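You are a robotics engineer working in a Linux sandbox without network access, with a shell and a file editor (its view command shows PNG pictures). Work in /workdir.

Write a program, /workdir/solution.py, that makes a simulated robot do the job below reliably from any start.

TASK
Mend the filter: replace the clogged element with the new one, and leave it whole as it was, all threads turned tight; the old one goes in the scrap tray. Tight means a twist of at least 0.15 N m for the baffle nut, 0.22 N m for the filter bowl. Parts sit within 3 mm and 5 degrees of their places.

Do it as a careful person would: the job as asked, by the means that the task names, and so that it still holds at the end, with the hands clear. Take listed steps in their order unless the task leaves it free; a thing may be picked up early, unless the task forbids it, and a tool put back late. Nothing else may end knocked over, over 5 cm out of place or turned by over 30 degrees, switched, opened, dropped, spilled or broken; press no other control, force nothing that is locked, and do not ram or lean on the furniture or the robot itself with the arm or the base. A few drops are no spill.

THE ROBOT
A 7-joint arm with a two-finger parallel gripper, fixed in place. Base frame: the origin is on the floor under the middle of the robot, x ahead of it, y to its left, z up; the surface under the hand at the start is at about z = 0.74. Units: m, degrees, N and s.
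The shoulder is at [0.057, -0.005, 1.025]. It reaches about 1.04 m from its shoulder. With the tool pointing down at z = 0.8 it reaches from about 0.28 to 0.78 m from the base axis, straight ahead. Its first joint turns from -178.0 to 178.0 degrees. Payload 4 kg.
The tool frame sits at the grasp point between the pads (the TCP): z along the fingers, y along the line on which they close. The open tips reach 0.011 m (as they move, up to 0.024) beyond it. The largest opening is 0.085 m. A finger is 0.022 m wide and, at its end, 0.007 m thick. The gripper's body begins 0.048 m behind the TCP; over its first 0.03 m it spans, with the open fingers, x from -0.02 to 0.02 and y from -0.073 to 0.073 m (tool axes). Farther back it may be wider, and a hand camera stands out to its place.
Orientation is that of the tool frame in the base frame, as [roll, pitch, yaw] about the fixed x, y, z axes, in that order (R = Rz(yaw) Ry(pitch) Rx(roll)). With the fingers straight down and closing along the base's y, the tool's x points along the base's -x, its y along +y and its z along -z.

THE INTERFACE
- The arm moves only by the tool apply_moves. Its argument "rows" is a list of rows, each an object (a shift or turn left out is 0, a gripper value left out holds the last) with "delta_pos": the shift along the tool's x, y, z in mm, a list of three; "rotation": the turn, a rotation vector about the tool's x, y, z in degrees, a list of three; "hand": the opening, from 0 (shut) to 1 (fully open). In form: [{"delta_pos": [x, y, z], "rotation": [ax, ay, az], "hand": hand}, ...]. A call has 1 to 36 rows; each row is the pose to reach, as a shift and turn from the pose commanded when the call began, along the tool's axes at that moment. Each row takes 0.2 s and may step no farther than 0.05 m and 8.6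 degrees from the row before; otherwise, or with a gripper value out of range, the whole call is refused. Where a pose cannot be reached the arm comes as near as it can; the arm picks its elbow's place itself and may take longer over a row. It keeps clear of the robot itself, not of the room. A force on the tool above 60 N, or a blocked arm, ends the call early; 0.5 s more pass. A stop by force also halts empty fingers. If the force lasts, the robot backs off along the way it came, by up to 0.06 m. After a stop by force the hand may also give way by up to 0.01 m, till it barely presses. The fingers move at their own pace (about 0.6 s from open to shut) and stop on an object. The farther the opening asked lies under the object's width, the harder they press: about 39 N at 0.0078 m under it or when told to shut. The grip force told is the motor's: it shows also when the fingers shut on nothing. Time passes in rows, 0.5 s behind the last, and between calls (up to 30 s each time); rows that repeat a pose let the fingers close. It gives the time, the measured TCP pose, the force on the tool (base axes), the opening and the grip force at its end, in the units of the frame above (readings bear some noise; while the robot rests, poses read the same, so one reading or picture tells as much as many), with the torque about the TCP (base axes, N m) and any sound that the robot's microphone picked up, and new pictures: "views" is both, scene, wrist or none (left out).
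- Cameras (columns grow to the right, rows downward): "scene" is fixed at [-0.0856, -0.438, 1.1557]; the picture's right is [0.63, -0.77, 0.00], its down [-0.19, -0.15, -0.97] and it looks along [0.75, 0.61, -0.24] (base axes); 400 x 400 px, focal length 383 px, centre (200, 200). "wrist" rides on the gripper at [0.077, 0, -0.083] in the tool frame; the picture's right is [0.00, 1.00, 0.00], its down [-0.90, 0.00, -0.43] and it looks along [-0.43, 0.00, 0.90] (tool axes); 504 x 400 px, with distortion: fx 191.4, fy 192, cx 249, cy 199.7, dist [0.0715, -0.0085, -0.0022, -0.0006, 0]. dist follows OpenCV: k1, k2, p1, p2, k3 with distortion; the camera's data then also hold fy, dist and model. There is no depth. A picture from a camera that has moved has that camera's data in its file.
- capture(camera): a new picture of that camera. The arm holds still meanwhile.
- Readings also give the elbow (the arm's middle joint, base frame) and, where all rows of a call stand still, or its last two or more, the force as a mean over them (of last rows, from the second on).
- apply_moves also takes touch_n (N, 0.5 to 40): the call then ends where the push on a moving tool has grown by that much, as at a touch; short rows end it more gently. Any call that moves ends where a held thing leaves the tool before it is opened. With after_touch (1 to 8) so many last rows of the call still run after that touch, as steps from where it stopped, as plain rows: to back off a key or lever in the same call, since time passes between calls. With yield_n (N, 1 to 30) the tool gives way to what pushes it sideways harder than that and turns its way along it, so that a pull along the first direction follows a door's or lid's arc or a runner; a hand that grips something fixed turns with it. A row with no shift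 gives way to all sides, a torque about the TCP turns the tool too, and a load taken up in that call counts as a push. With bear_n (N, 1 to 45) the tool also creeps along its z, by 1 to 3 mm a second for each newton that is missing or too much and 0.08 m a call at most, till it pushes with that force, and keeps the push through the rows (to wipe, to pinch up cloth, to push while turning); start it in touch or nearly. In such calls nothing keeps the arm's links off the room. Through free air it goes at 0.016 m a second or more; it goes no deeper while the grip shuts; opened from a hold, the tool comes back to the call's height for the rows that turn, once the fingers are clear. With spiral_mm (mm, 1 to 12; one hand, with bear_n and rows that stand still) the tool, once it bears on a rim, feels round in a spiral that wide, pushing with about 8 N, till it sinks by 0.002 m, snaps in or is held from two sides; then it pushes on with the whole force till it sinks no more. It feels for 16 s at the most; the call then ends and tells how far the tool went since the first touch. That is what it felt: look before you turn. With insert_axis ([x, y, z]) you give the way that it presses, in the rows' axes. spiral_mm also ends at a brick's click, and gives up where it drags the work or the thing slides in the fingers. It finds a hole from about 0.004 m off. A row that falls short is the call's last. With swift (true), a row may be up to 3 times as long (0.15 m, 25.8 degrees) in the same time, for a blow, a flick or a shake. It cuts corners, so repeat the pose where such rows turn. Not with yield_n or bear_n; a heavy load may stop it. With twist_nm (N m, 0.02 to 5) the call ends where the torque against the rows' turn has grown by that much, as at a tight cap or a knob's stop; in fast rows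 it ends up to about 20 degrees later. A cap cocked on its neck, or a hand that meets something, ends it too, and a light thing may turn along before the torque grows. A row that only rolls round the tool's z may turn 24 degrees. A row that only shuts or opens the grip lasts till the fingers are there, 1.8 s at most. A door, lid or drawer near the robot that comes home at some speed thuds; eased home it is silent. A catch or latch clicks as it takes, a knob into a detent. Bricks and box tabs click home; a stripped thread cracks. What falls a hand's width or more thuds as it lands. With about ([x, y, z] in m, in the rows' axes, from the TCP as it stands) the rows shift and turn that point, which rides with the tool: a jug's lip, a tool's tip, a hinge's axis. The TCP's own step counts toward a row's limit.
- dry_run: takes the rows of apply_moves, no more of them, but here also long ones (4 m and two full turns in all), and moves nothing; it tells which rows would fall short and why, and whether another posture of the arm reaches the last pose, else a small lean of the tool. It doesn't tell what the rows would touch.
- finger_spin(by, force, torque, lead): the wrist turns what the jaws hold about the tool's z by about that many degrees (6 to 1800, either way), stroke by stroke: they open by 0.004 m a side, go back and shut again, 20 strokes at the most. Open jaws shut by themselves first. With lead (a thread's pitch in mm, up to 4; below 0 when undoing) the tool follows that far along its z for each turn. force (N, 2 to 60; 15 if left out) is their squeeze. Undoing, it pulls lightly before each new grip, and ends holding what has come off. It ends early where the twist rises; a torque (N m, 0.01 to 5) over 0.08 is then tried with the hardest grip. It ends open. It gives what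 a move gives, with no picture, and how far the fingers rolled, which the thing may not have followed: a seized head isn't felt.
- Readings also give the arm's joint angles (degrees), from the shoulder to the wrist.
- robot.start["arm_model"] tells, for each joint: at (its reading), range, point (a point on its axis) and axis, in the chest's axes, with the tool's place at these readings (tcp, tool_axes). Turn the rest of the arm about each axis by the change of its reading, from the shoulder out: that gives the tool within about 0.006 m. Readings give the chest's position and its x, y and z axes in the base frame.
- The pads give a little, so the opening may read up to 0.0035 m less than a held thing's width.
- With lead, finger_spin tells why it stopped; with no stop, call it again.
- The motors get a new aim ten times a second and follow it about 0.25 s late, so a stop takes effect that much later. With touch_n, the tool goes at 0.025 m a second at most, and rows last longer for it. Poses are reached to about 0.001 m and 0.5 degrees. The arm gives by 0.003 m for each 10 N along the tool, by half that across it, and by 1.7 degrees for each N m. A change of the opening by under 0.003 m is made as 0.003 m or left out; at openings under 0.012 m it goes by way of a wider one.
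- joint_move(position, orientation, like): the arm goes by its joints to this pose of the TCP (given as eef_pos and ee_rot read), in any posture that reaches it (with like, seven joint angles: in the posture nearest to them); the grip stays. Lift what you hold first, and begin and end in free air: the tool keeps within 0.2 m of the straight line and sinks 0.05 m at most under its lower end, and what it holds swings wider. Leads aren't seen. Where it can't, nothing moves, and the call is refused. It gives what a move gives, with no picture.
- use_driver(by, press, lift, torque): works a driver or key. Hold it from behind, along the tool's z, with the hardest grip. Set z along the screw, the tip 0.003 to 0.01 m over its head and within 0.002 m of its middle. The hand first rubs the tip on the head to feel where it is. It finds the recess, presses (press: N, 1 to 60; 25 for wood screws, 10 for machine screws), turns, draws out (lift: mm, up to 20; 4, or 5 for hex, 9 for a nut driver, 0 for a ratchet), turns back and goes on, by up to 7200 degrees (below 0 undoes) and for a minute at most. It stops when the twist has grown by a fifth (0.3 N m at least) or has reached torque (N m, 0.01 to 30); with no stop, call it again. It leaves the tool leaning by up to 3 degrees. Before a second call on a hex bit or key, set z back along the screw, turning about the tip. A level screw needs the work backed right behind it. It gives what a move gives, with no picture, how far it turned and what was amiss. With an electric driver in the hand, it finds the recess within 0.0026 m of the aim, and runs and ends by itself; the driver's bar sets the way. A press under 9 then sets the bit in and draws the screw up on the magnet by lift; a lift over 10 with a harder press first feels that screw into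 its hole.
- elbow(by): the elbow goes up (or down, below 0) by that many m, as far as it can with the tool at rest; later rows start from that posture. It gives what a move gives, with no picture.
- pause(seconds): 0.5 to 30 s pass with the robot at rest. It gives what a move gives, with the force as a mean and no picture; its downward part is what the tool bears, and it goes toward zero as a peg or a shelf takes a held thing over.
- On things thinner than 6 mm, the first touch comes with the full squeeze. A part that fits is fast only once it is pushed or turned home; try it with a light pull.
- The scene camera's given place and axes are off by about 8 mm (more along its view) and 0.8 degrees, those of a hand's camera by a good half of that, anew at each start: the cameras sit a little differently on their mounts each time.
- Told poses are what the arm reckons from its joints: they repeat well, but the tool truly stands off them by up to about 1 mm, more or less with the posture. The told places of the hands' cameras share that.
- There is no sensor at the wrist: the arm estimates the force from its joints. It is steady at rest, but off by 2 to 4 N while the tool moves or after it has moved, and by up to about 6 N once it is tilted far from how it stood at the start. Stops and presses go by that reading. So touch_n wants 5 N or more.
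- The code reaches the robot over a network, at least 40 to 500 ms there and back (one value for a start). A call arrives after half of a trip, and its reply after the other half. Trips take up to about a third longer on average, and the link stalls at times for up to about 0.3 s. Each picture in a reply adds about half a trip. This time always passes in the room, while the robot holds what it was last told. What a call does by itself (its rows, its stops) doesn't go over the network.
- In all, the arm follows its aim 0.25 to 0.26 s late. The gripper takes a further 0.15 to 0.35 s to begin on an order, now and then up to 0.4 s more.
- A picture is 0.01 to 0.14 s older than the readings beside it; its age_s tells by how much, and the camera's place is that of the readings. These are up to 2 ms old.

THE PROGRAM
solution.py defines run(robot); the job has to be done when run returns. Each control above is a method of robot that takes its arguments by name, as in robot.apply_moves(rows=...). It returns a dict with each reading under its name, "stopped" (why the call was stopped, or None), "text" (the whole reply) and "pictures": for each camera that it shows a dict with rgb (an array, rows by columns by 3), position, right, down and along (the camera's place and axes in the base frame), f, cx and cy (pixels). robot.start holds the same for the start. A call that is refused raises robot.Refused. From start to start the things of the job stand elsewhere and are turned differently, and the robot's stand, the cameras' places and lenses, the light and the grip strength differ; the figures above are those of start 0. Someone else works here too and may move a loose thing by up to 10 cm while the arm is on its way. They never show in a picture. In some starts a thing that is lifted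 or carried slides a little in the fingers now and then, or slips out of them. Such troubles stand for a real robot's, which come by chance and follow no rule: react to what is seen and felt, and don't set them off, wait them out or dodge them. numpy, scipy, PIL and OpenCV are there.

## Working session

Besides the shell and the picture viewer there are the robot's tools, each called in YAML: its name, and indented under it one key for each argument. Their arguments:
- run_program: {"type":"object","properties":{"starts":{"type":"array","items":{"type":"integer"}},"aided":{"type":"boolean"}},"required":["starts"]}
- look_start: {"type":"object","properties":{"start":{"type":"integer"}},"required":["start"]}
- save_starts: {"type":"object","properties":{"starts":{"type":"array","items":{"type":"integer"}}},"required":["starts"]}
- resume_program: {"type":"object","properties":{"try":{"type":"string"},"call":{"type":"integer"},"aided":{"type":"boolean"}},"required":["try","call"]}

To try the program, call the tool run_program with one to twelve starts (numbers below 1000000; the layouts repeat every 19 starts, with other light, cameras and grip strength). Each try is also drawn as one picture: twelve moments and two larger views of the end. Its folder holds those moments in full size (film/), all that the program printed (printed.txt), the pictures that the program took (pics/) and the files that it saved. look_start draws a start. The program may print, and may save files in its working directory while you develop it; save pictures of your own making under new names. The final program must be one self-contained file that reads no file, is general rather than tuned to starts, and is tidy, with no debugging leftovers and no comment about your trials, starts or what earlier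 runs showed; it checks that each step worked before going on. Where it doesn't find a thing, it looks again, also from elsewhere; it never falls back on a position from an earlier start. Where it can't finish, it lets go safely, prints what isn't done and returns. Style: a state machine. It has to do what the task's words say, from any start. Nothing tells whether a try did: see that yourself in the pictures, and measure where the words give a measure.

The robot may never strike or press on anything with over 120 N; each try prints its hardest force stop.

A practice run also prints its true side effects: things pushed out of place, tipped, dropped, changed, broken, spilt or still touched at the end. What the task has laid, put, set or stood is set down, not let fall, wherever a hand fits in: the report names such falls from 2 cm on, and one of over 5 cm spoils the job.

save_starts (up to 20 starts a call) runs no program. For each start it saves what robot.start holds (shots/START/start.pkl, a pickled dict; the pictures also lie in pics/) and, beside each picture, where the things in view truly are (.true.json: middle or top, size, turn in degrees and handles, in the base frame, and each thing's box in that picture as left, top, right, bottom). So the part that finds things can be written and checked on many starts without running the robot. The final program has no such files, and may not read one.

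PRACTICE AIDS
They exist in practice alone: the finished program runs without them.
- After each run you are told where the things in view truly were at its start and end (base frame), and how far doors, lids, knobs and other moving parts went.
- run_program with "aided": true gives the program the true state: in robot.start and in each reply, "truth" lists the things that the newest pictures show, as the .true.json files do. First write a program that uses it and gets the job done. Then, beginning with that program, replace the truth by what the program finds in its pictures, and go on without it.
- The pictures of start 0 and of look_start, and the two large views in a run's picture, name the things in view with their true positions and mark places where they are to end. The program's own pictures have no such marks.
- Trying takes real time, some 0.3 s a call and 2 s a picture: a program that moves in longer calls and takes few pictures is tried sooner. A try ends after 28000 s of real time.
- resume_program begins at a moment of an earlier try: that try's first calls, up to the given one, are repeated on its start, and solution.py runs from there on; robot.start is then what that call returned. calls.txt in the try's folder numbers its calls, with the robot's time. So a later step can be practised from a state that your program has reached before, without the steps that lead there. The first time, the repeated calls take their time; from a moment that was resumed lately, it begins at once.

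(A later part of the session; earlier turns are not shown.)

```bash
cd /workdir; sed -n 44,56p runs/025_start302/log.txt | cut -c1-250; echo; for f in runs/0{19,22,25}*/log.txt; do grep -B2 "left the tool" $f | cut -c1-110 | sed "s|^|${f:5:12} |"; done
```

```text
44 108 fingers<close_on<regrip [668.7, -97.6, 867.5, -134.2, 0.0, -0.1] F[0.9, 0.3, 1.5] Tz-0.17 op0.0539 g43.2 j[62, 63, -51, 82, -97] 
45 113 take_off<remove [668.6, -98.0, 873.4, 115.8, 0.0, -0.0] F[0.0, 0.7, 0.7] Tz-0.22 op0.0539 g44.0 j[-59, 59, 50, 81, 98] 
46 115 take_off<remove [668.8, -97.9, 893.8, 115.8, -0.0, 0.1] F[0.2, -0.7, -0.7] Tz-0.3 op0.0539 g43.2 j[-60, 58, 49, 84, 99] 
47 117 travel<land<set_aside [668.7, -97.8, 967.7, 115.8, -0.0, 0.1] F[-0.3, -0.3, 0.8] Tz-0.18 op0.0539 g43.5 j[-60, 49, 46, 92, 103] 
48 121 travel<land<set_aside [600.0, 10.6, 846.1, 106.2, 0.2, 0.1] F[-1.3, 0.3, 1.7] Tz0.02 op0.0432 g0.0 j[-57, 81, 48, 69, 71] ['stopped in row 13: the held thing left the tool; the commanded pose is now the measured one']
>>> take the bowl off: the filter bowl slipped out of the fingers
49 122 fingers<let_go [600.0, 10.7, 846.0, 106.2, 0.2, 0.1] F[-1.4, 0.3, 1.9] Tz0.02 op0.0655 g0.0 j[-57, 81, 48, 69, 71] ['heard: thud, thud']
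50 124 let_go [600.0, 10.7, 936.3, 106.2, 0.2, 0.1] F[0.3, 1.4, 2.1] Tz-0.19 op0.0655 g0.0 j[-60, 74, 42, 79, 75] 
51 125 fingers<let_go [600.0, 10.5, 936.1, 106.2, 0.2, 0.1] F[0.3, 1.5, 2.1] Tz-0.21 op0.0853 g0.0 j[-60, 74, 42, 79, 75] 
52 127 travel<look_at<locate [599.9, 10.6, 937.0, 106.2, 0.2, 0.1] F[0.5, 1.5, 1.5] Tz-0.28 op0.0853 g0.0 j[-60, 74, 42, 79, 75] 
53 127 look<look_at<locate [599.9, 10.6, 937.0, 106.2, 0.2, 0.1] SHOT11 {}
54 135 travel<look_at<locate [599.7, 10.1, 979.6, -133.9, 0.1, -0.1] F[1.3, 0.8, 1.1] Tz-0.23 op0.0853 g0.0 j[-5, 71, 3, 74, -137] 
55 135 look<look_at<locate [599.7, 10.1, 979.6, -133.9, 0.1, -0.1] SHOT12 {}

019_start18/ 401 865 fingers<close_on<pick [599.6, -90.5, 789.6, 95.6, 0.0, -0.1] F[2.3, -2.6, 0.0] Tz0.31 op0.0301 j[-43, 
019_start18/ 402 866 travel<put_on<install [599.2, -90.2, 802.2, 95.6, 0.0, -0.1] F[0.4, -0.4, -2.2] Tz0.12 op0.0301 j[-44,
019_start18/ 403 868 travel<put_on<install [653.7, -92.9, 882.1, 95.6, 0.1, -0.1] F[4.1, -2.1, -3.4] Tz0.23 op0.0 j[-46, 64
019_start8/l 66 182 take_off<remove [666.7, -97.1, 893.9, 115.6, 0.4, 0.2] F[0.5, 1.2, -2.0] Tz-0.19 op0.0541 j[-68, 58, 56
019_start8/l 67 184 travel<land<set_aside [667.2, -97.0, 943.6, 115.6, 0.4, 0.2] F[-2.1, 1.2, -1.1] Tz0.04 op0.0541 j[-68, 
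019_start8/l 68 187 travel<land<set_aside [602.5, 7.4, 872.5, 106.3, -0.0, 0.1] F[0.1, 2.7, -0.7] Tz-0.19 op0.0 j[-67, 79, 
019_start8/l --
019_start8/l 212 537 fingers<close_on<pick [599.3, -188.5, 769.6, 100.9, 0.0, -0.1] F[-0.6, 0.8, -1.4] Tz-0.01 op0.0281 j[-
019_start8/l 213 539 travel<put_on<install [599.6, -188.9, 809.8, 100.9, 0.0, -0.1] F[0.5, 1.3, -2.6] Tz-0.16 op0.0281 j[-5
019_start8/l 214 542 travel<put_on<install [650.1, -120.0, 898.7, 112.1, -0.1, 0.1] F[-0.7, 0.5, 0.7] Tz-0.03 op0.0 j[-55, 
022_start219 114 279 <genexpr><take_off<scrap [668.3, 1.9, 861.9, 90.0, -0.1, -0.2] F[-1.1, 0.0, -2.2] Tz0.09 op0.0288 g25.
022_start219 115 281 travel<look_at<locate [668.4, 1.6, 925.0, 90.0, -0.1, -0.2] F[-0.6, -0.6, -0.4] Tz-0.04 op0.0288 g25.8
022_start219 116 283 travel<look_at<locate [655.9, 95.8, 861.9, 87.7, 0.0, 0.1] F[0.2, -0.3, 0.3] Tz0.0 op0.0 g14.6 j[-47, 
022_start219 --
022_start219 255 569 fingers<close_on<pick [580.8, -90.0, 810.1, 110.1, 0.0, -0.0] F[1.3, -0.3, 0.3] Tz0.06 op0.0537 g25.4 
022_start219 256 570 travel<put_on<install [580.7, -90.2, 870.6, 110.1, 0.0, -0.0] F[0.1, -0.1, -3.3] Tz0.11 op0.0537 g25.6
022_start219 257 572 travel<put_on<install [606.9, -61.8, 928.9, 114.9, -0.2, 0.0] F[-1.5, 0.3, -0.5] Tz-0.02 op0.022 g2.8 
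025_start302 46 115 take_off<remove [668.8, -97.9, 893.8, 115.8, -0.0, 0.1] F[0.2, -0.7, -0.7] Tz-0.3 op0.0539 g43.2 j[-60,
025_start302 47 117 travel<land<set_aside [668.7, -97.8, 967.7, 115.8, -0.0, 0.1] F[-0.3, -0.3, 0.8] Tz-0.18 op0.0539 g43.5
025_start302 48 121 travel<land<set_aside [600.0, 10.6, 846.1, 106.2, 0.2, 0.1] F[-1.3, 0.3, 1.7] Tz0.02 op0.0432 g0.0 j[-5
025_start308 46 114 take_off<remove [719.5, -99.1, 873.5, 116.4, -0.1, -0.0] F[1.2, -0.7, -2.0] Tz-0.16 op0.0537 g22.9 j[-4
025_start308 47 116 take_off<remove [719.6, -98.7, 893.6, 116.4, 0.0, 0.1] F[1.4, 0.9, -1.8] Tz0.06 op0.0537 g23.7 j[-48, 3
025_start308 48 118 travel<land<set_aside [719.1, -98.2, 967.9, 116.5, 0.1, -0.0] F[0.3, -1.2, 0.2] Tz-0.14 op0.0435 g0.1 j
025_start309 246 515 pick<install [561.2, -208.6, 810.0, 97.4, -0.1, 0.2] F[-2.8, -1.4, -1.1] Tz0.11 op0.078 g0.0 j[-78, 82
025_start309 247 516 fingers<close_on<pick [561.1, -208.6, 810.2, 97.4, -0.1, 0.1] F[-2.2, -1.0, -1.5] Tz0.09 op0.0531 g43.
025_start309 248 518 travel<put_on<install [561.9, -208.8, 891.0, 97.3, -0.2, -0.1] F[-0.3, -1.5, 2.0] Tz-0.15 op0.0423 g0.
```

View /workdir/runs/025_start302/film.png

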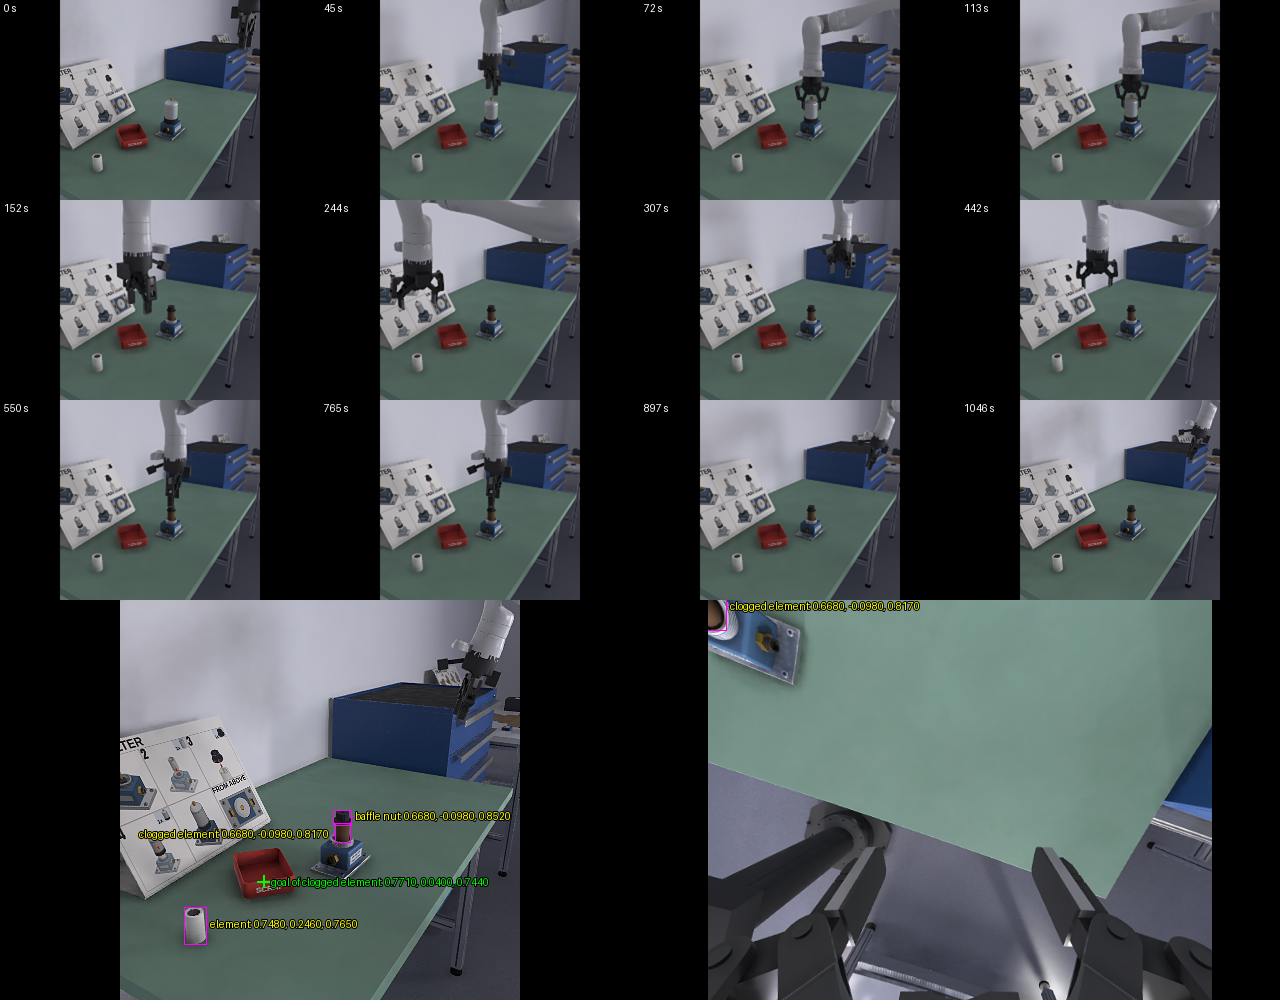

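```bash
cd /workdir; wc -l src/*.py; cat src/a_head.py src/b_things.py src/c_vision.py
```

```text
   37 src/a_head.py
   86 src/b_things.py
  156 src/c_vision.py
  160 src/d_arm.py
  100 src/e_room.py
  591 src/f_job.py
 1130 total
"""Replaces the clogged element of an air filter, guided by the wrist camera and by touch.

The job is a state machine (see Job). Every state first finds out where its part is, so after
a slip or any other trouble the same state is simply entered again.
"""
from dataclasses import dataclass

import cv2
import numpy as np
from scipy import ndimage
from scipy.optimize import least_squares
from scipy.spatial.transform import Rotation as Rot

TABLE = 0.74
FILTER_HEAD = TABLE + 0.052
TRAY_FLOOR = TABLE + 0.004
UP = np.array([0.0, 0.0, 1.0])


class Trouble(Exception):
    """A step did not work out."""


def wrap(angle):
    return (angle + 180.0) % 360.0 - 180.0


def level(azimuth):
    """The level unit vector at this azimuth."""
    return np.array([np.cos(np.radians(azimuth)), np.sin(np.radians(azimuth)), 0.0])


def apart(first, second):
    """The distance between places as seen from above."""
    return np.linalg.norm(np.asarray(first)[..., :2] - np.asarray(second)[..., :2], axis=-1)


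# ---------------------------------------------------------------------------------------------
# The things. A place is a thing's middle and its turn as a rotation vector.

def turned(height, *profile):
    """Points on a round body, from (height above its foot, radius) pairs."""
    return np.array([level(azimuth) * radius + UP * (above - height / 2)
                     for above, radius in profile for azimuth in range(0, 360, 18)])


def boxed(height, *profile):
    """Points on a box with rounded corners, from (height, half width, half length) triples."""
    return np.array([np.sign(level(azimuth)) * [width - 0.008, length - 0.008, 0.0]
                     + 0.008 * level(azimuth) + UP * (above - height / 2)
                     for above, width, length in profile for azimuth in range(15, 360, 30)])


@dataclass(eq=False)
class Thing:
    name: str
    height: float
    points: np.ndarray      # on its outside
    outlines: list          # (colour, points) of each convex patch; the first is searched for
    rests: tuple = (0.0,)   # tilts at which it can lie still
    width: float = 0.0      # where it is gripped
    tips: float = 0.0       # height of the fingertips above its foot in an upright grip
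    seat: float = 0.0       # height of its middle when it is home on the filter
    lead: float = 0.0       # of its thread, per turn
    tight: float = 0.0      # the twist from which its thread counts as tight
    two_ended: bool = False
    sure: float = 0.42      # the match from which it counts as seen

    @property
    def radius(self):
        return np.linalg.norm(self.points[:, :2], axis=1).max()

    def at(self, place):
        return Rot.from_rotvec(place[3:]).apply(self.points) + place[:3]

    def resting(self, xy, floor, tilt=0.0, azimuth=0.0):
        """Its place on a floor, with its top tilted toward the azimuth."""
        turn = Rot.from_euler("yz", [tilt, azimuth], degrees=True)
        return np.r_[xy[:2], floor - turn.apply(self.points)[:, 2].min(), turn.as_rotvec()]


def element(name, colour, halo):
    """Its patch leaves out the foot, which lies in shade, and is wider by the colour's halo."""
    return Thing(name, 0.05, turned(0.05, (0.0, 0.0145), (0.05, 0.0145)),
                 [(colour, turned(0.05, (0.005, 0.0145 + halo), (0.0497, 0.0145 + halo)))],
                 rests=(0.0, 90.0), width=0.029, tips=0.026, seat=FILTER_HEAD + 0.025,
                 two_ended=True)


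DRAIN = FILTER_HEAD + 0.102
THREAD = 0.006
DOME = (0.083, 0.027), (0.091, 0.02), (0.096, 0.006)
BOWL = Thing("filter bowl", 0.107, turned(0.107, (0.0, 0.029), (0.024, 0.029), *DOME, (0.107, 0.0055)),
             [("brass", turned(0.107, (0.097, 0.0055), (0.107, 0.0055))),
              ("black", turned(0.107, (0.0, 0.029), (0.006, 0.029))),
              ("pale", turned(0.107, *DOME)),
              ("pale", turned(0.107, (0.024, 0.027), *DOME)),
              ("solid", turned(0.107, (0.0, 0.029), (0.024, 0.029), *DOME))],
             rests=(0.0, 92.0), width=0.054, tips=0.049, seat=FILTER_HEAD + 0.0535, lead=0.002,
             tight=0.22, sure=0.26)
NUT = Thing("baffle nut", 0.02, turned(0.02, (0.0, 0.018), (0.004, 0.018), (0.02, 0.0135)),
            [("black", turned(0.02, (0.0, 0.0177), (0.004, 0.0177), (0.019, 0.0127)))],
            rests=(0.0, 106.0, 180.0), width=0.0275, tips=0.0055, seat=FILTER_HEAD + 0.06,
            lead=0.001, tight=0.15)
OLD = element("clogged element", "brown", 0.0)
NEW = element("new element", "pale", 0.001)
TUB = boxed(0.035, (0.0, 0.047, 0.062), (0.035, 0.05, 0.065))
TRAY = Thing("scrap tray", 0.035, TUB, [("red", TUB)])


def axis_of(place):
    return Rot.from_rotvec(place[3:]).apply(UP)


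def tilt_of(place):
    return np.degrees(np.arccos(np.clip(axis_of(place)[2], -1.0, 1.0)))


def moved(place, turn, shift):
    """The place after a turn about the origin and a shift."""
    return np.r_[turn.apply(place[:3]) + shift, (turn * Rot.from_rotvec(place[3:])).as_rotvec()]


# ---------------------------------------------------------------------------------------------
# Seeing: colours are taken relative to the table's, and things are fitted by their outlines.

FINGER_ROW = 235
COARSE, FINE = 3.0, 1.3
COMPASS = np.array([level(azimuth)[:2] for azimuth in range(0, 360, 15)])


def ramp(value, none, full):
    return np.clip((value - none) / (full - none), 0.0, 1.0)


def colour_maps(rgb):
    """How well each pixel fits each colour, from 0 to 1."""
    picture = cv2.GaussianBlur(rgb.astype(np.float32), (0, 0), 0.6) + 4.0
    red, green, blue = np.moveaxis(picture, 2, 0)
    cloth = (green > 1.1 * red) & (green > 0.9 * blue) & (green > 50.0)
    if cloth.mean() < 0.01:
        raise Trouble("the table is not in view")
    red, light, blue = np.moveaxis(picture / np.median(picture[cloth], axis=0), 2, 0)
    warm, cold = np.log(red / light), np.log(blue / light)
    table = ramp(abs(warm), 0.16, 0.06) * ramp(abs(cold), 0.2, 0.1) * ramp(light, 0.25, 0.35)
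    grey = ramp(warm, 0.05, 0.16) * ramp(warm, 0.42, 0.32)
    return {"table": table,
            "solid": 1.0 - table,
            "pale": grey * ramp(light, 0.5, 0.75) * ramp(cold, 0.27, 0.19) * ramp(cold, -0.2, -0.1),
            "black": np.maximum(grey * ramp(light, 0.66, 0.48),
                                ramp(light, 0.36, 0.24) * ramp(warm, 0.5, 0.35)),
            "brown": (ramp(warm, 0.2, 0.38) * ramp(warm, 0.95, 0.65) * ramp(cold, 0.02, -0.08)
                      * ramp(cold, -0.45, -0.3)),
            "brass": ramp(cold, -0.1, -0.4) * ramp(warm, 0.05, 0.18) * ramp(light, 0.35, 0.55),
            "red": ramp(warm, 0.45, 0.95)}


class View:
    """A wrist picture. The mount, shared by all views, corrects the camera's told place."""

    def __init__(self, camera, tool, mount):
        self.camera, self.tool = camera, tool
        self.focal = np.array([self.camera["f"], self.camera["fy"]])
        self.centre = np.array([self.camera["cx"], self.camera["cy"]])
        self.colours = colour_maps(self.camera["rgb"])
        self.blurred = {}
        self.remount(mount)

    def remount(self, mount):
        camera = self.camera
        self.eye = camera["position"] + self.tool.apply(mount[:3])
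        self.axes = Rot.from_rotvec(self.tool.apply(mount[3:])).apply(
            [camera["right"], camera["down"], camera["along"]])
        return self

    def distort(self, flat):
        k1, k2, p1, p2, k3 = self.camera["dist"]
        x, y = flat[..., 0], flat[..., 1]
        r2 = np.minimum(x * x + y * y, 4.0)
        gain = 1.0 + r2 * (k1 + r2 * (k2 + r2 * k3))
        return np.stack([x * gain + 2 * p1 * x * y + p2 * (r2 + 2 * x * x),
                         y * gain + 2 * p2 * x * y + p1 * (r2 + 2 * y * y)], axis=-1)

    def project(self, points):
        seen = (np.asarray(points) - self.eye) @ self.axes.T
        flat = seen[..., :2] / np.maximum(seen[..., 2:], 1e-3)
        return self.distort(flat) * self.focal + self.centre

    def at_height(self, pixels, height):
        """Where the pixels' rays come down to this height."""
        bent = (pixels - self.centre) / self.focal
        flat = bent.copy()
        for _ in range(12):
            flat += 0.85 * (bent - self.distort(flat))
        rays = np.c_[flat, np.ones(len(flat))] @ self.axes
        return self.eye + rays * ((height - self.eye[2]) / np.minimum(rays[:, 2:], -0.01))

    def sample(self, colour, pixels, blur):
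        if (colour, blur) not in self.blurred:
            self.blurred[colour, blur] = cv2.GaussianBlur(
                self.colours[colour].astype(np.float32), (0, 0), blur)
        where = np.clip(pixels, -9.0, 9999.0).reshape(len(pixels), -1, 2).astype(np.float32)
        values = cv2.remap(self.blurred[colour, blur], where, None, cv2.INTER_LINEAR,
                           borderMode=cv2.BORDER_REPLICATE)
        return values.reshape(pixels.shape[:-1])

    def shows(self, points):
        """Whether the points lie in the part of the picture that the fingers never cover."""
        pixels = self.project(points)
        return np.all((pixels > 2) & (pixels < [self.camera["rgb"].shape[1] - 3, FINGER_ROW]), axis=-1)

    def match(self, thing, places, blur):
        """For each place, the share of the thing's outlines along which its colours end."""
        turns = Rot.from_rotvec(places[:, 3:]).as_matrix().transpose(0, 2, 1)
        total = 0.0
        for colour, points in thing.outlines:
            pixels = self.project(points @ turns + places[:, None, :3])
            corners = np.take_along_axis(pixels, (pixels @ COMPASS.T).argmax(axis=1)[..., None], 1)
            edges = np.roll(corners, -1, axis=1) - corners
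            lengths = np.linalg.norm(edges, axis=2) + 1e-6
            outward = (blur * edges[..., ::-1] * [1, -1] / lengths[..., None])[:, :, None]
            spots = corners[:, :, None] + edges[:, :, None] * np.array([[0.17], [0.5], [0.83]])
            fall = (self.sample(colour, spots - outward, blur)
                    - self.sample(colour, spots + outward, blur)).mean(axis=2)
            total += (fall * lengths).sum(axis=1) / lengths.sum(axis=1)
        return total / (0.68 * len(thing.outlines))

    def guesses(self, thing, floor, tilt):
        """Places at which the thing would explain some patch of its first colour."""
        colour, points = thing.outlines[0]
        patches = cv2.blur(self.colours[colour], (3, 3))[:FINGER_ROW] > 0.6
        depth = cv2.distanceTransform(patches.astype(np.uint8), cv2.DIST_L2, 3)
        rows, columns = np.nonzero(patches & (depth >= ndimage.maximum_filter(depth, 5)))
        _, spaced = np.unique(rows // 4 * 1000 + columns // 4, return_index=True)
        pixels = np.c_[columns, rows][spaced].astype(float)
        places = []
        for azimuth in range(0, 360, 20 if tilt % 180 or thing is TRAY else 360):
            place = thing.resting([0.0, 0.0], floor, tilt, azimuth)
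            patch = Rot.from_rotvec(place[3:]).apply(points.mean(axis=0))
            middles = self.at_height(pixels, place[2] + patch[2]) - patch
            places.append(np.c_[middles, np.tile(place[3:], (len(pixels), 1))])
        return np.vstack(places)

    def brass_near(self, point):
        """The middle of the brass patch closest to where the point should show, or None."""
        brass = self.colours["brass"]
        labels, count = ndimage.label(brass > 0.3)
        sizes = np.bincount(labels.ravel())
        kept = [label for label in range(1, count + 1) if sizes[label] > 20]
        middles = [np.array(middle[::-1]) for middle in ndimage.center_of_mass(brass, labels, kept)]
        expected = self.project(point)
        near = [middle for middle in middles if apart(middle, expected) < 25]
        return min(near, key=lambda middle: apart(middle, expected), default=None)


SLIDING = np.diag([0.006, 0.006, 0.0, 0.0, 0.0, 0.2])
TUMBLING = np.diag([0.006, 0.006, 0.008, 0.25, 0.25, 0.25])


def match(views, thing, places, blur=FINE):
    """How well each place matches in the two views that show it best."""
    scores = [view.match(thing, np.atleast_2d(places), blur) for view in views]
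    return np.sort(scores, axis=0)[-2:].mean(axis=0)


def fit(views, thing, places, freedom, rounds=12):
    """Breeds the places toward the best match; freedom's rows are the ways they may vary."""
    random = np.random.default_rng(0)
    places = np.atleast_2d(places)
    for scale in np.geomspace(1.0, 0.025, rounds):
        best = places[np.argsort(-match(views, thing, places, COARSE if scale > 0.3 else FINE))[:8]]
        parents = np.resize(best, (80, 6))
        steps = scale * random.normal(size=(80, len(freedom))) @ freedom
        turns = Rot.from_rotvec(steps[:, 3:]) * Rot.from_rotvec(parents[:, 3:])
        places = np.vstack([best, np.c_[parents[:, :3] + steps[:, :3], turns.as_rotvec()]])
    scores = match(views, thing, places)
    return scores.max(), places[scores.argmax()]
```

```bash
cd /workdir; cat src/d_arm.py src/e_room.py
```

```text
# ---------------------------------------------------------------------------------------------
# The arm. A pose is the TCP, the heading of the hand's camera side, and the hand's lean from
# upright as a level rotation vector. Its pitch is that lean, counted toward the camera side.

FULL_OPENING = 0.085
SHOULDER = np.array([0.06, 0.0, 1.025])
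UPPER_ARM, FOREARM, HAND = 0.4208, 0.3143, 0.3095
REACH = 0.724
PITCHES = -60.0, 35.0
POINTING_DOWN = Rot.from_euler("x", 180, degrees=True)


def pose(point, heading, pitch=0.0):
    return np.r_[point, heading, pitch * level(heading + 90.0)[:2]]


def rotation(poses):
    lean = np.concatenate([poses[..., 4:], 0.0 * poses[..., :1]], axis=-1)
    return (Rot.from_rotvec(lean, degrees=True)
            * Rot.from_rotvec(poses[..., 3:4] * UP, degrees=True) * POINTING_DOWN)


def raised(hand, height, turn=0.0):
    return hand + [0.0, 0.0, height, turn, 0.0, 0.0]


def backed(hand, distance):
    """The pose drawn back along the fingers."""
    return hand - np.r_[rotation(hand).apply(UP) * distance, 0.0, 0.0, 0.0]


def bearing(point):
    """The heading at which the last joint stands in the middle of its range over this point."""
    return np.degrees(np.arctan2(point[1], point[0] - SHOULDER[0]))


def strain(poses):
    """How badly each pose suits the arm with its elbow up; 0 within easy reach."""
    turns = rotation(poses)
    fingers, camera_side = turns.apply(UP), turns.apply([1.0, 0.0, 0.0])
    span = poses[:, :3] - HAND * fingers - SHOULDER
    length = np.linalg.norm(span, axis=1, keepdims=True)
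    along = span / length
    above = UP - along * along[:, 2:]
    above /= np.linalg.norm(above, axis=1, keepdims=True)
    cosine = np.clip((length ** 2 + FOREARM ** 2 - UPPER_ARM ** 2) / (2 * length * FOREARM), -1, 1)
    forearm = along * cosine - above * np.sqrt(1.0 - cosine ** 2)
    bend = np.arccos(np.clip((forearm * fingers).sum(axis=1), -1.0, 1.0))
    roll = np.arccos(np.clip((forearm * camera_side).sum(axis=1) / (np.sin(bend) + 1e-6), -1, 1))
    excesses = [300.0 * (length[:, 0] - REACH), 30.0 * (0.33 - length[:, 0]),
                0.3 * (np.degrees(bend) - 113.0), 0.03 * (35.0 - np.degrees(bend)),
                0.05 * (np.degrees(roll) - 138.0)]
    return np.maximum(excesses, 0.0).sum(axis=0)


def within_reach(hand):
    """The pose, drawn in toward the robot as far as it has to be."""
    span = hand[:3] - HAND * rotation(hand).apply(UP) - SHOULDER
    radius = np.sqrt(max((REACH + 0.004) ** 2 - span[2] ** 2, 0.0))
    excess = max(0.0, 1.0 - radius / np.linalg.norm(span[:2]))
    return hand - np.r_[span[:2] * excess, 0.0, 0.0, 0.0, 0.0]


def fingertips(opening):
    """How far the tips reach beyond the TCP."""
    return np.interp(opening, [0.028, 0.054, FULL_OPENING], [0.024, 0.021, 0.011])


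def hand_points(opening, closing_to):
    """Points on the outside of the hand and its camera, in the tool's axes."""
    tips = fingertips(closing_to)
    fingers = [[x * half_width, side * (opening / 2 + y * thickness), tips - back]
               for back, thickness, half_width in [(0.0, 0.007, 0.011), (0.012, 0.009, 0.011),
                                                   (0.024, 0.012, 0.011), (0.038, 0.02, 0.013),
                                                   (0.055, 0.028, 0.016), (0.075, 0.031, 0.02)]
               for x in (-1, 0, 1) for y in (0, 1) for side in (-1, 1)]
    palm = [[x, y, -0.048] for x in (-0.02, 0.0, 0.02) for y in (-0.02, 0.0, 0.02)]
    body = [level(azimuth) * 0.046 - UP * back
            for azimuth in range(0, 360, 30) for back in (0.075, 0.11, 0.16, 0.22, 0.31)]
    camera = [[x, y, z] for x, z in [(0.055, -0.088), (0.075, -0.078), (0.098, -0.068), (0.106, -0.095)]
              for y in np.linspace(-0.045, 0.045, 7)]
    return np.vstack([fingers, palm, body, camera])


class Arm:
    """Runs the robot's relative moves toward poses given in the base frame."""

    def __init__(self, robot):
        self.robot = robot
        self.reply = robot.start
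        self.aim = self.here

    @property
    def here(self):
        turn = Rot.from_euler("xyz", self.reply["ee_rot"], degrees=True)
        lean = Rot.align_vectors([turn.apply(UP)], [-UP])[0]
        side = (lean.inv() * turn).apply([1.0, 0.0, 0.0])
        middle = bearing(self.reply["eef_pos"])
        heading = middle + wrap(np.degrees(np.arctan2(side[1], side[0])) - middle)
        return np.r_[self.reply["eef_pos"], heading, lean.as_rotvec(degrees=True)[:2]]

    @property
    def opening(self):
        return self.reply["opening"]

    @property
    def twist(self):
        """The torque against a turn that screws down."""
        return self.reply["wrist_torque"][2]

    def call(self, control, **arguments):
        self.reply = getattr(self.robot, control)(**arguments)
        return self.reply

    def view(self, mount):
        return View(self.robot.capture(camera="wrist")["pictures"]["wrist"], rotation(self.here), mount)

    def follow(self, path, opening=None, **options):
        """Runs a list of poses, and tells whether the hand came through without a stop."""
        for first in range(0, len(path), 36):
            stretch = path[first:first + 36]
            back = rotation(self.aim).inv()
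            rows = [{"delta_pos": (1000 * back.apply(hand[:3] - self.aim[:3])).tolist(),
                     "rotation": (back * rotation(hand)).as_rotvec(degrees=True).tolist()}
                    for hand in stretch]
            if opening is not None:
                rows[0]["hand"] = float(np.clip(opening / FULL_OPENING, 0.0, 1.0))
            self.call("apply_moves", rows=rows, **options)
            if self.reply["stopped"] or "out of reach" in self.reply["text"]:
                self.aim = self.here
                return False
            self.aim = stretch[-1].copy()
        return True

    def move(self, *targets, step=0.03, turn=20.0, **options):
        """Goes straight from target to target, by at most this step and turn in a row."""
        path = [self.aim]
        for target in targets:
            start, change = path[-1], target - path[-1]
            shift, angle = np.linalg.norm(change[:3]), abs(change[3]) + np.linalg.norm(change[4:])
            only_rolls = not (start[4:].any() or target[4:].any()) and shift < 2e-5 * angle
            count = int(np.ceil(max(shift / step, angle / (turn if only_rolls else min(turn, 8.0)), 1)))
            path += [start + change * row / count for row in range(1, count + 1)]
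        return self.follow(path[1:] + path[-1:], **options)

    def trim(self):
        """Takes out what the hand, in free air, stands off its aim."""
        target = self.aim
        for _ in range(2):
            error = np.abs(self.here - target)
            if error[:3].max() < 0.0006 and error[4:].max() < 0.3:
                break
            self.aim = self.here
            self.move(target)

    def fingers(self, opening):
        self.follow([self.aim], opening)
        return self.opening


# ---------------------------------------------------------------------------------------------
# The room: where the table is bare, and how high everything else stands on it.

CELL = 0.01
CORNER = np.array([0.2, -0.95])
FILTER_STEPS = (0.066, TABLE + 0.008), (0.052, FILTER_HEAD + 0.002), (0.027, FILTER_HEAD + 0.014)
STUD_TIP = FILTER_HEAD + 0.065
TALLEST = 0.29


class Room:
    def __init__(self):
        self.cells = np.dstack([*(np.indices((105, 170)) * CELL + CORNER[:, None, None]),
                                np.full((105, 170), TABLE)])
        self.bare = np.zeros(self.cells.shape[:2], bool)
        self.to_edge = self.into_wall = None
        self.axis = None
        self.places = {}

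    def note(self, view):
        """Adds the bare table that a view shows; big unseen stretches count as tall walls."""
        seen = view.sample("table", view.project(self.cells), FINE) > 0.6
        self.bare |= seen & view.shows(self.cells) & (apart(self.cells, view.eye) < 0.6)
        self.bare |= self.tops(self.cells, 0.012) > TABLE
        labels, _ = ndimage.label(self.bare)
        table = labels == 1 + np.bincount(labels.ravel(), minlength=2)[1:].argmax()
        rows, columns = (np.flatnonzero(table.sum(axis=other) > 4) for other in (1, 0))
        if not (len(rows) and len(columns)):
            raise Trouble("the table is not in view")
        walls = ndimage.binary_opening(~table, np.ones((5, 5)))
        self.to_edge = ndimage.distance_transform_edt(~walls) * CELL
        beside = np.zeros(table.shape[1], bool)
        beside[max(columns[0] - 8, 0):columns[0] + 2] = beside[columns[-1] - 1:columns[-1] + 9] = True
        walls[:rows[0] + 2] = walls[:, beside] = False
        self.into_wall = CELL * (ndimage.distance_transform_edt(walls)
                                 - ndimage.distance_transform_edt(~walls))

    def read(self, grid, points):
        index = np.moveaxis((points[..., :2] - CORNER) / CELL, -1, 0)
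        return ndimage.map_coordinates(grid, index, order=1, mode="nearest")

    def outside(self, thing, points):
        """How far the points lie outside the thing, as seen from above."""
        ways = COMPASS[::2] @ Rot.from_rotvec(self.places[thing][5] * UP).as_matrix()[:2, :2].T
        bounds = (thing.at(self.places[thing])[:, :2] @ ways.T).max(axis=0)
        return (points[..., :2] @ ways.T - bounds).max(axis=-1)

    def tops(self, points, margin, skip=None):
        """The height of the filter and the loose things within a margin of the points."""
        tops = np.full(points.shape[:-1], TABLE)
        if self.axis is not None:
            distance = apart(points, self.axis) - margin
            for radius, top in (*FILTER_STEPS, (0.004, STUD_TIP)):
                tops[distance < radius] = top
        for thing, place in self.places.items():
            if thing is not skip:
                distance = self.outside(thing, points)
                top = thing.at(place)[:, 2].max()
                if thing is TRAY:
                    top = np.where(distance < -0.005 - margin, TRAY_FLOOR, top)
                tops = np.where(distance < margin, np.maximum(tops, top), tops)
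        return tops

    def depths(self, points, margin, skip=None):
        """How deep the points lie inside anything; below 0 where they are free."""
        walls = TABLE + np.clip(6.0 * (self.read(self.into_wall, points) + margin), 0.0, TALLEST)
        return np.maximum(walls, self.tops(points, margin, skip)) - points[..., 2]

    def in_tray(self, points):
        return self.outside(TRAY, points) < -0.008 if TRAY in self.places else points[..., 0] < 0.0

    def could_hold(self, thing, places):
        """Whether the thing can be at each of these places."""
        return ((self.read(self.to_edge, places) > 0.004) & (places[:, 2] > TABLE + 0.004)
                & (self.tops(places, -0.004, thing) < places[:, 2] + 0.012))

    def could_prop(self, thing, place):
        """Whether there is anything for the thing to lean on at this place."""
        points = thing.at(place)
        return (self.tops(points, 0.006, thing).max() > TABLE
                or self.read(self.into_wall, points).max() > -0.015)

    def free_spots(self, thing, near, elbow_room):
        """Places on the bare table with room for the thing and the hand, best first."""
        cells = self.cells[::2, ::2].reshape(-1, 3)
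        cells = cells[(self.read(self.to_edge, cells) > 0.05) & (apart(cells, SHOULDER) > 0.38)]
        cells = cells[(self.tops(cells, thing.radius + 0.03, thing) <= TABLE)
                      & (apart(cells, SHOULDER) < 0.66)]
        if not len(cells):
            raise Trouble("there is no free spot on the table")
        others = [place for other, place in self.places.items()
                  if other is not thing and apart(place, self.axis) > 0.03]
        cost = (apart(cells, near) + 0.5 * apart(cells, self.axis)
                + sum(1.5 * np.maximum(0.15 - apart(cells, place), 0.0) for place in others)
                + 3.0 * np.maximum(0.13 - self.read(self.to_edge, cells), 0.0)
                + 0.5 * (self.tops(cells, thing.radius + elbow_room, thing) > TABLE + 0.02)
                + 20.0 * elbow_room * np.maximum(apart(cells, SHOULDER) - 0.55, 0.0))
        return cells[np.argsort(cost)]
```

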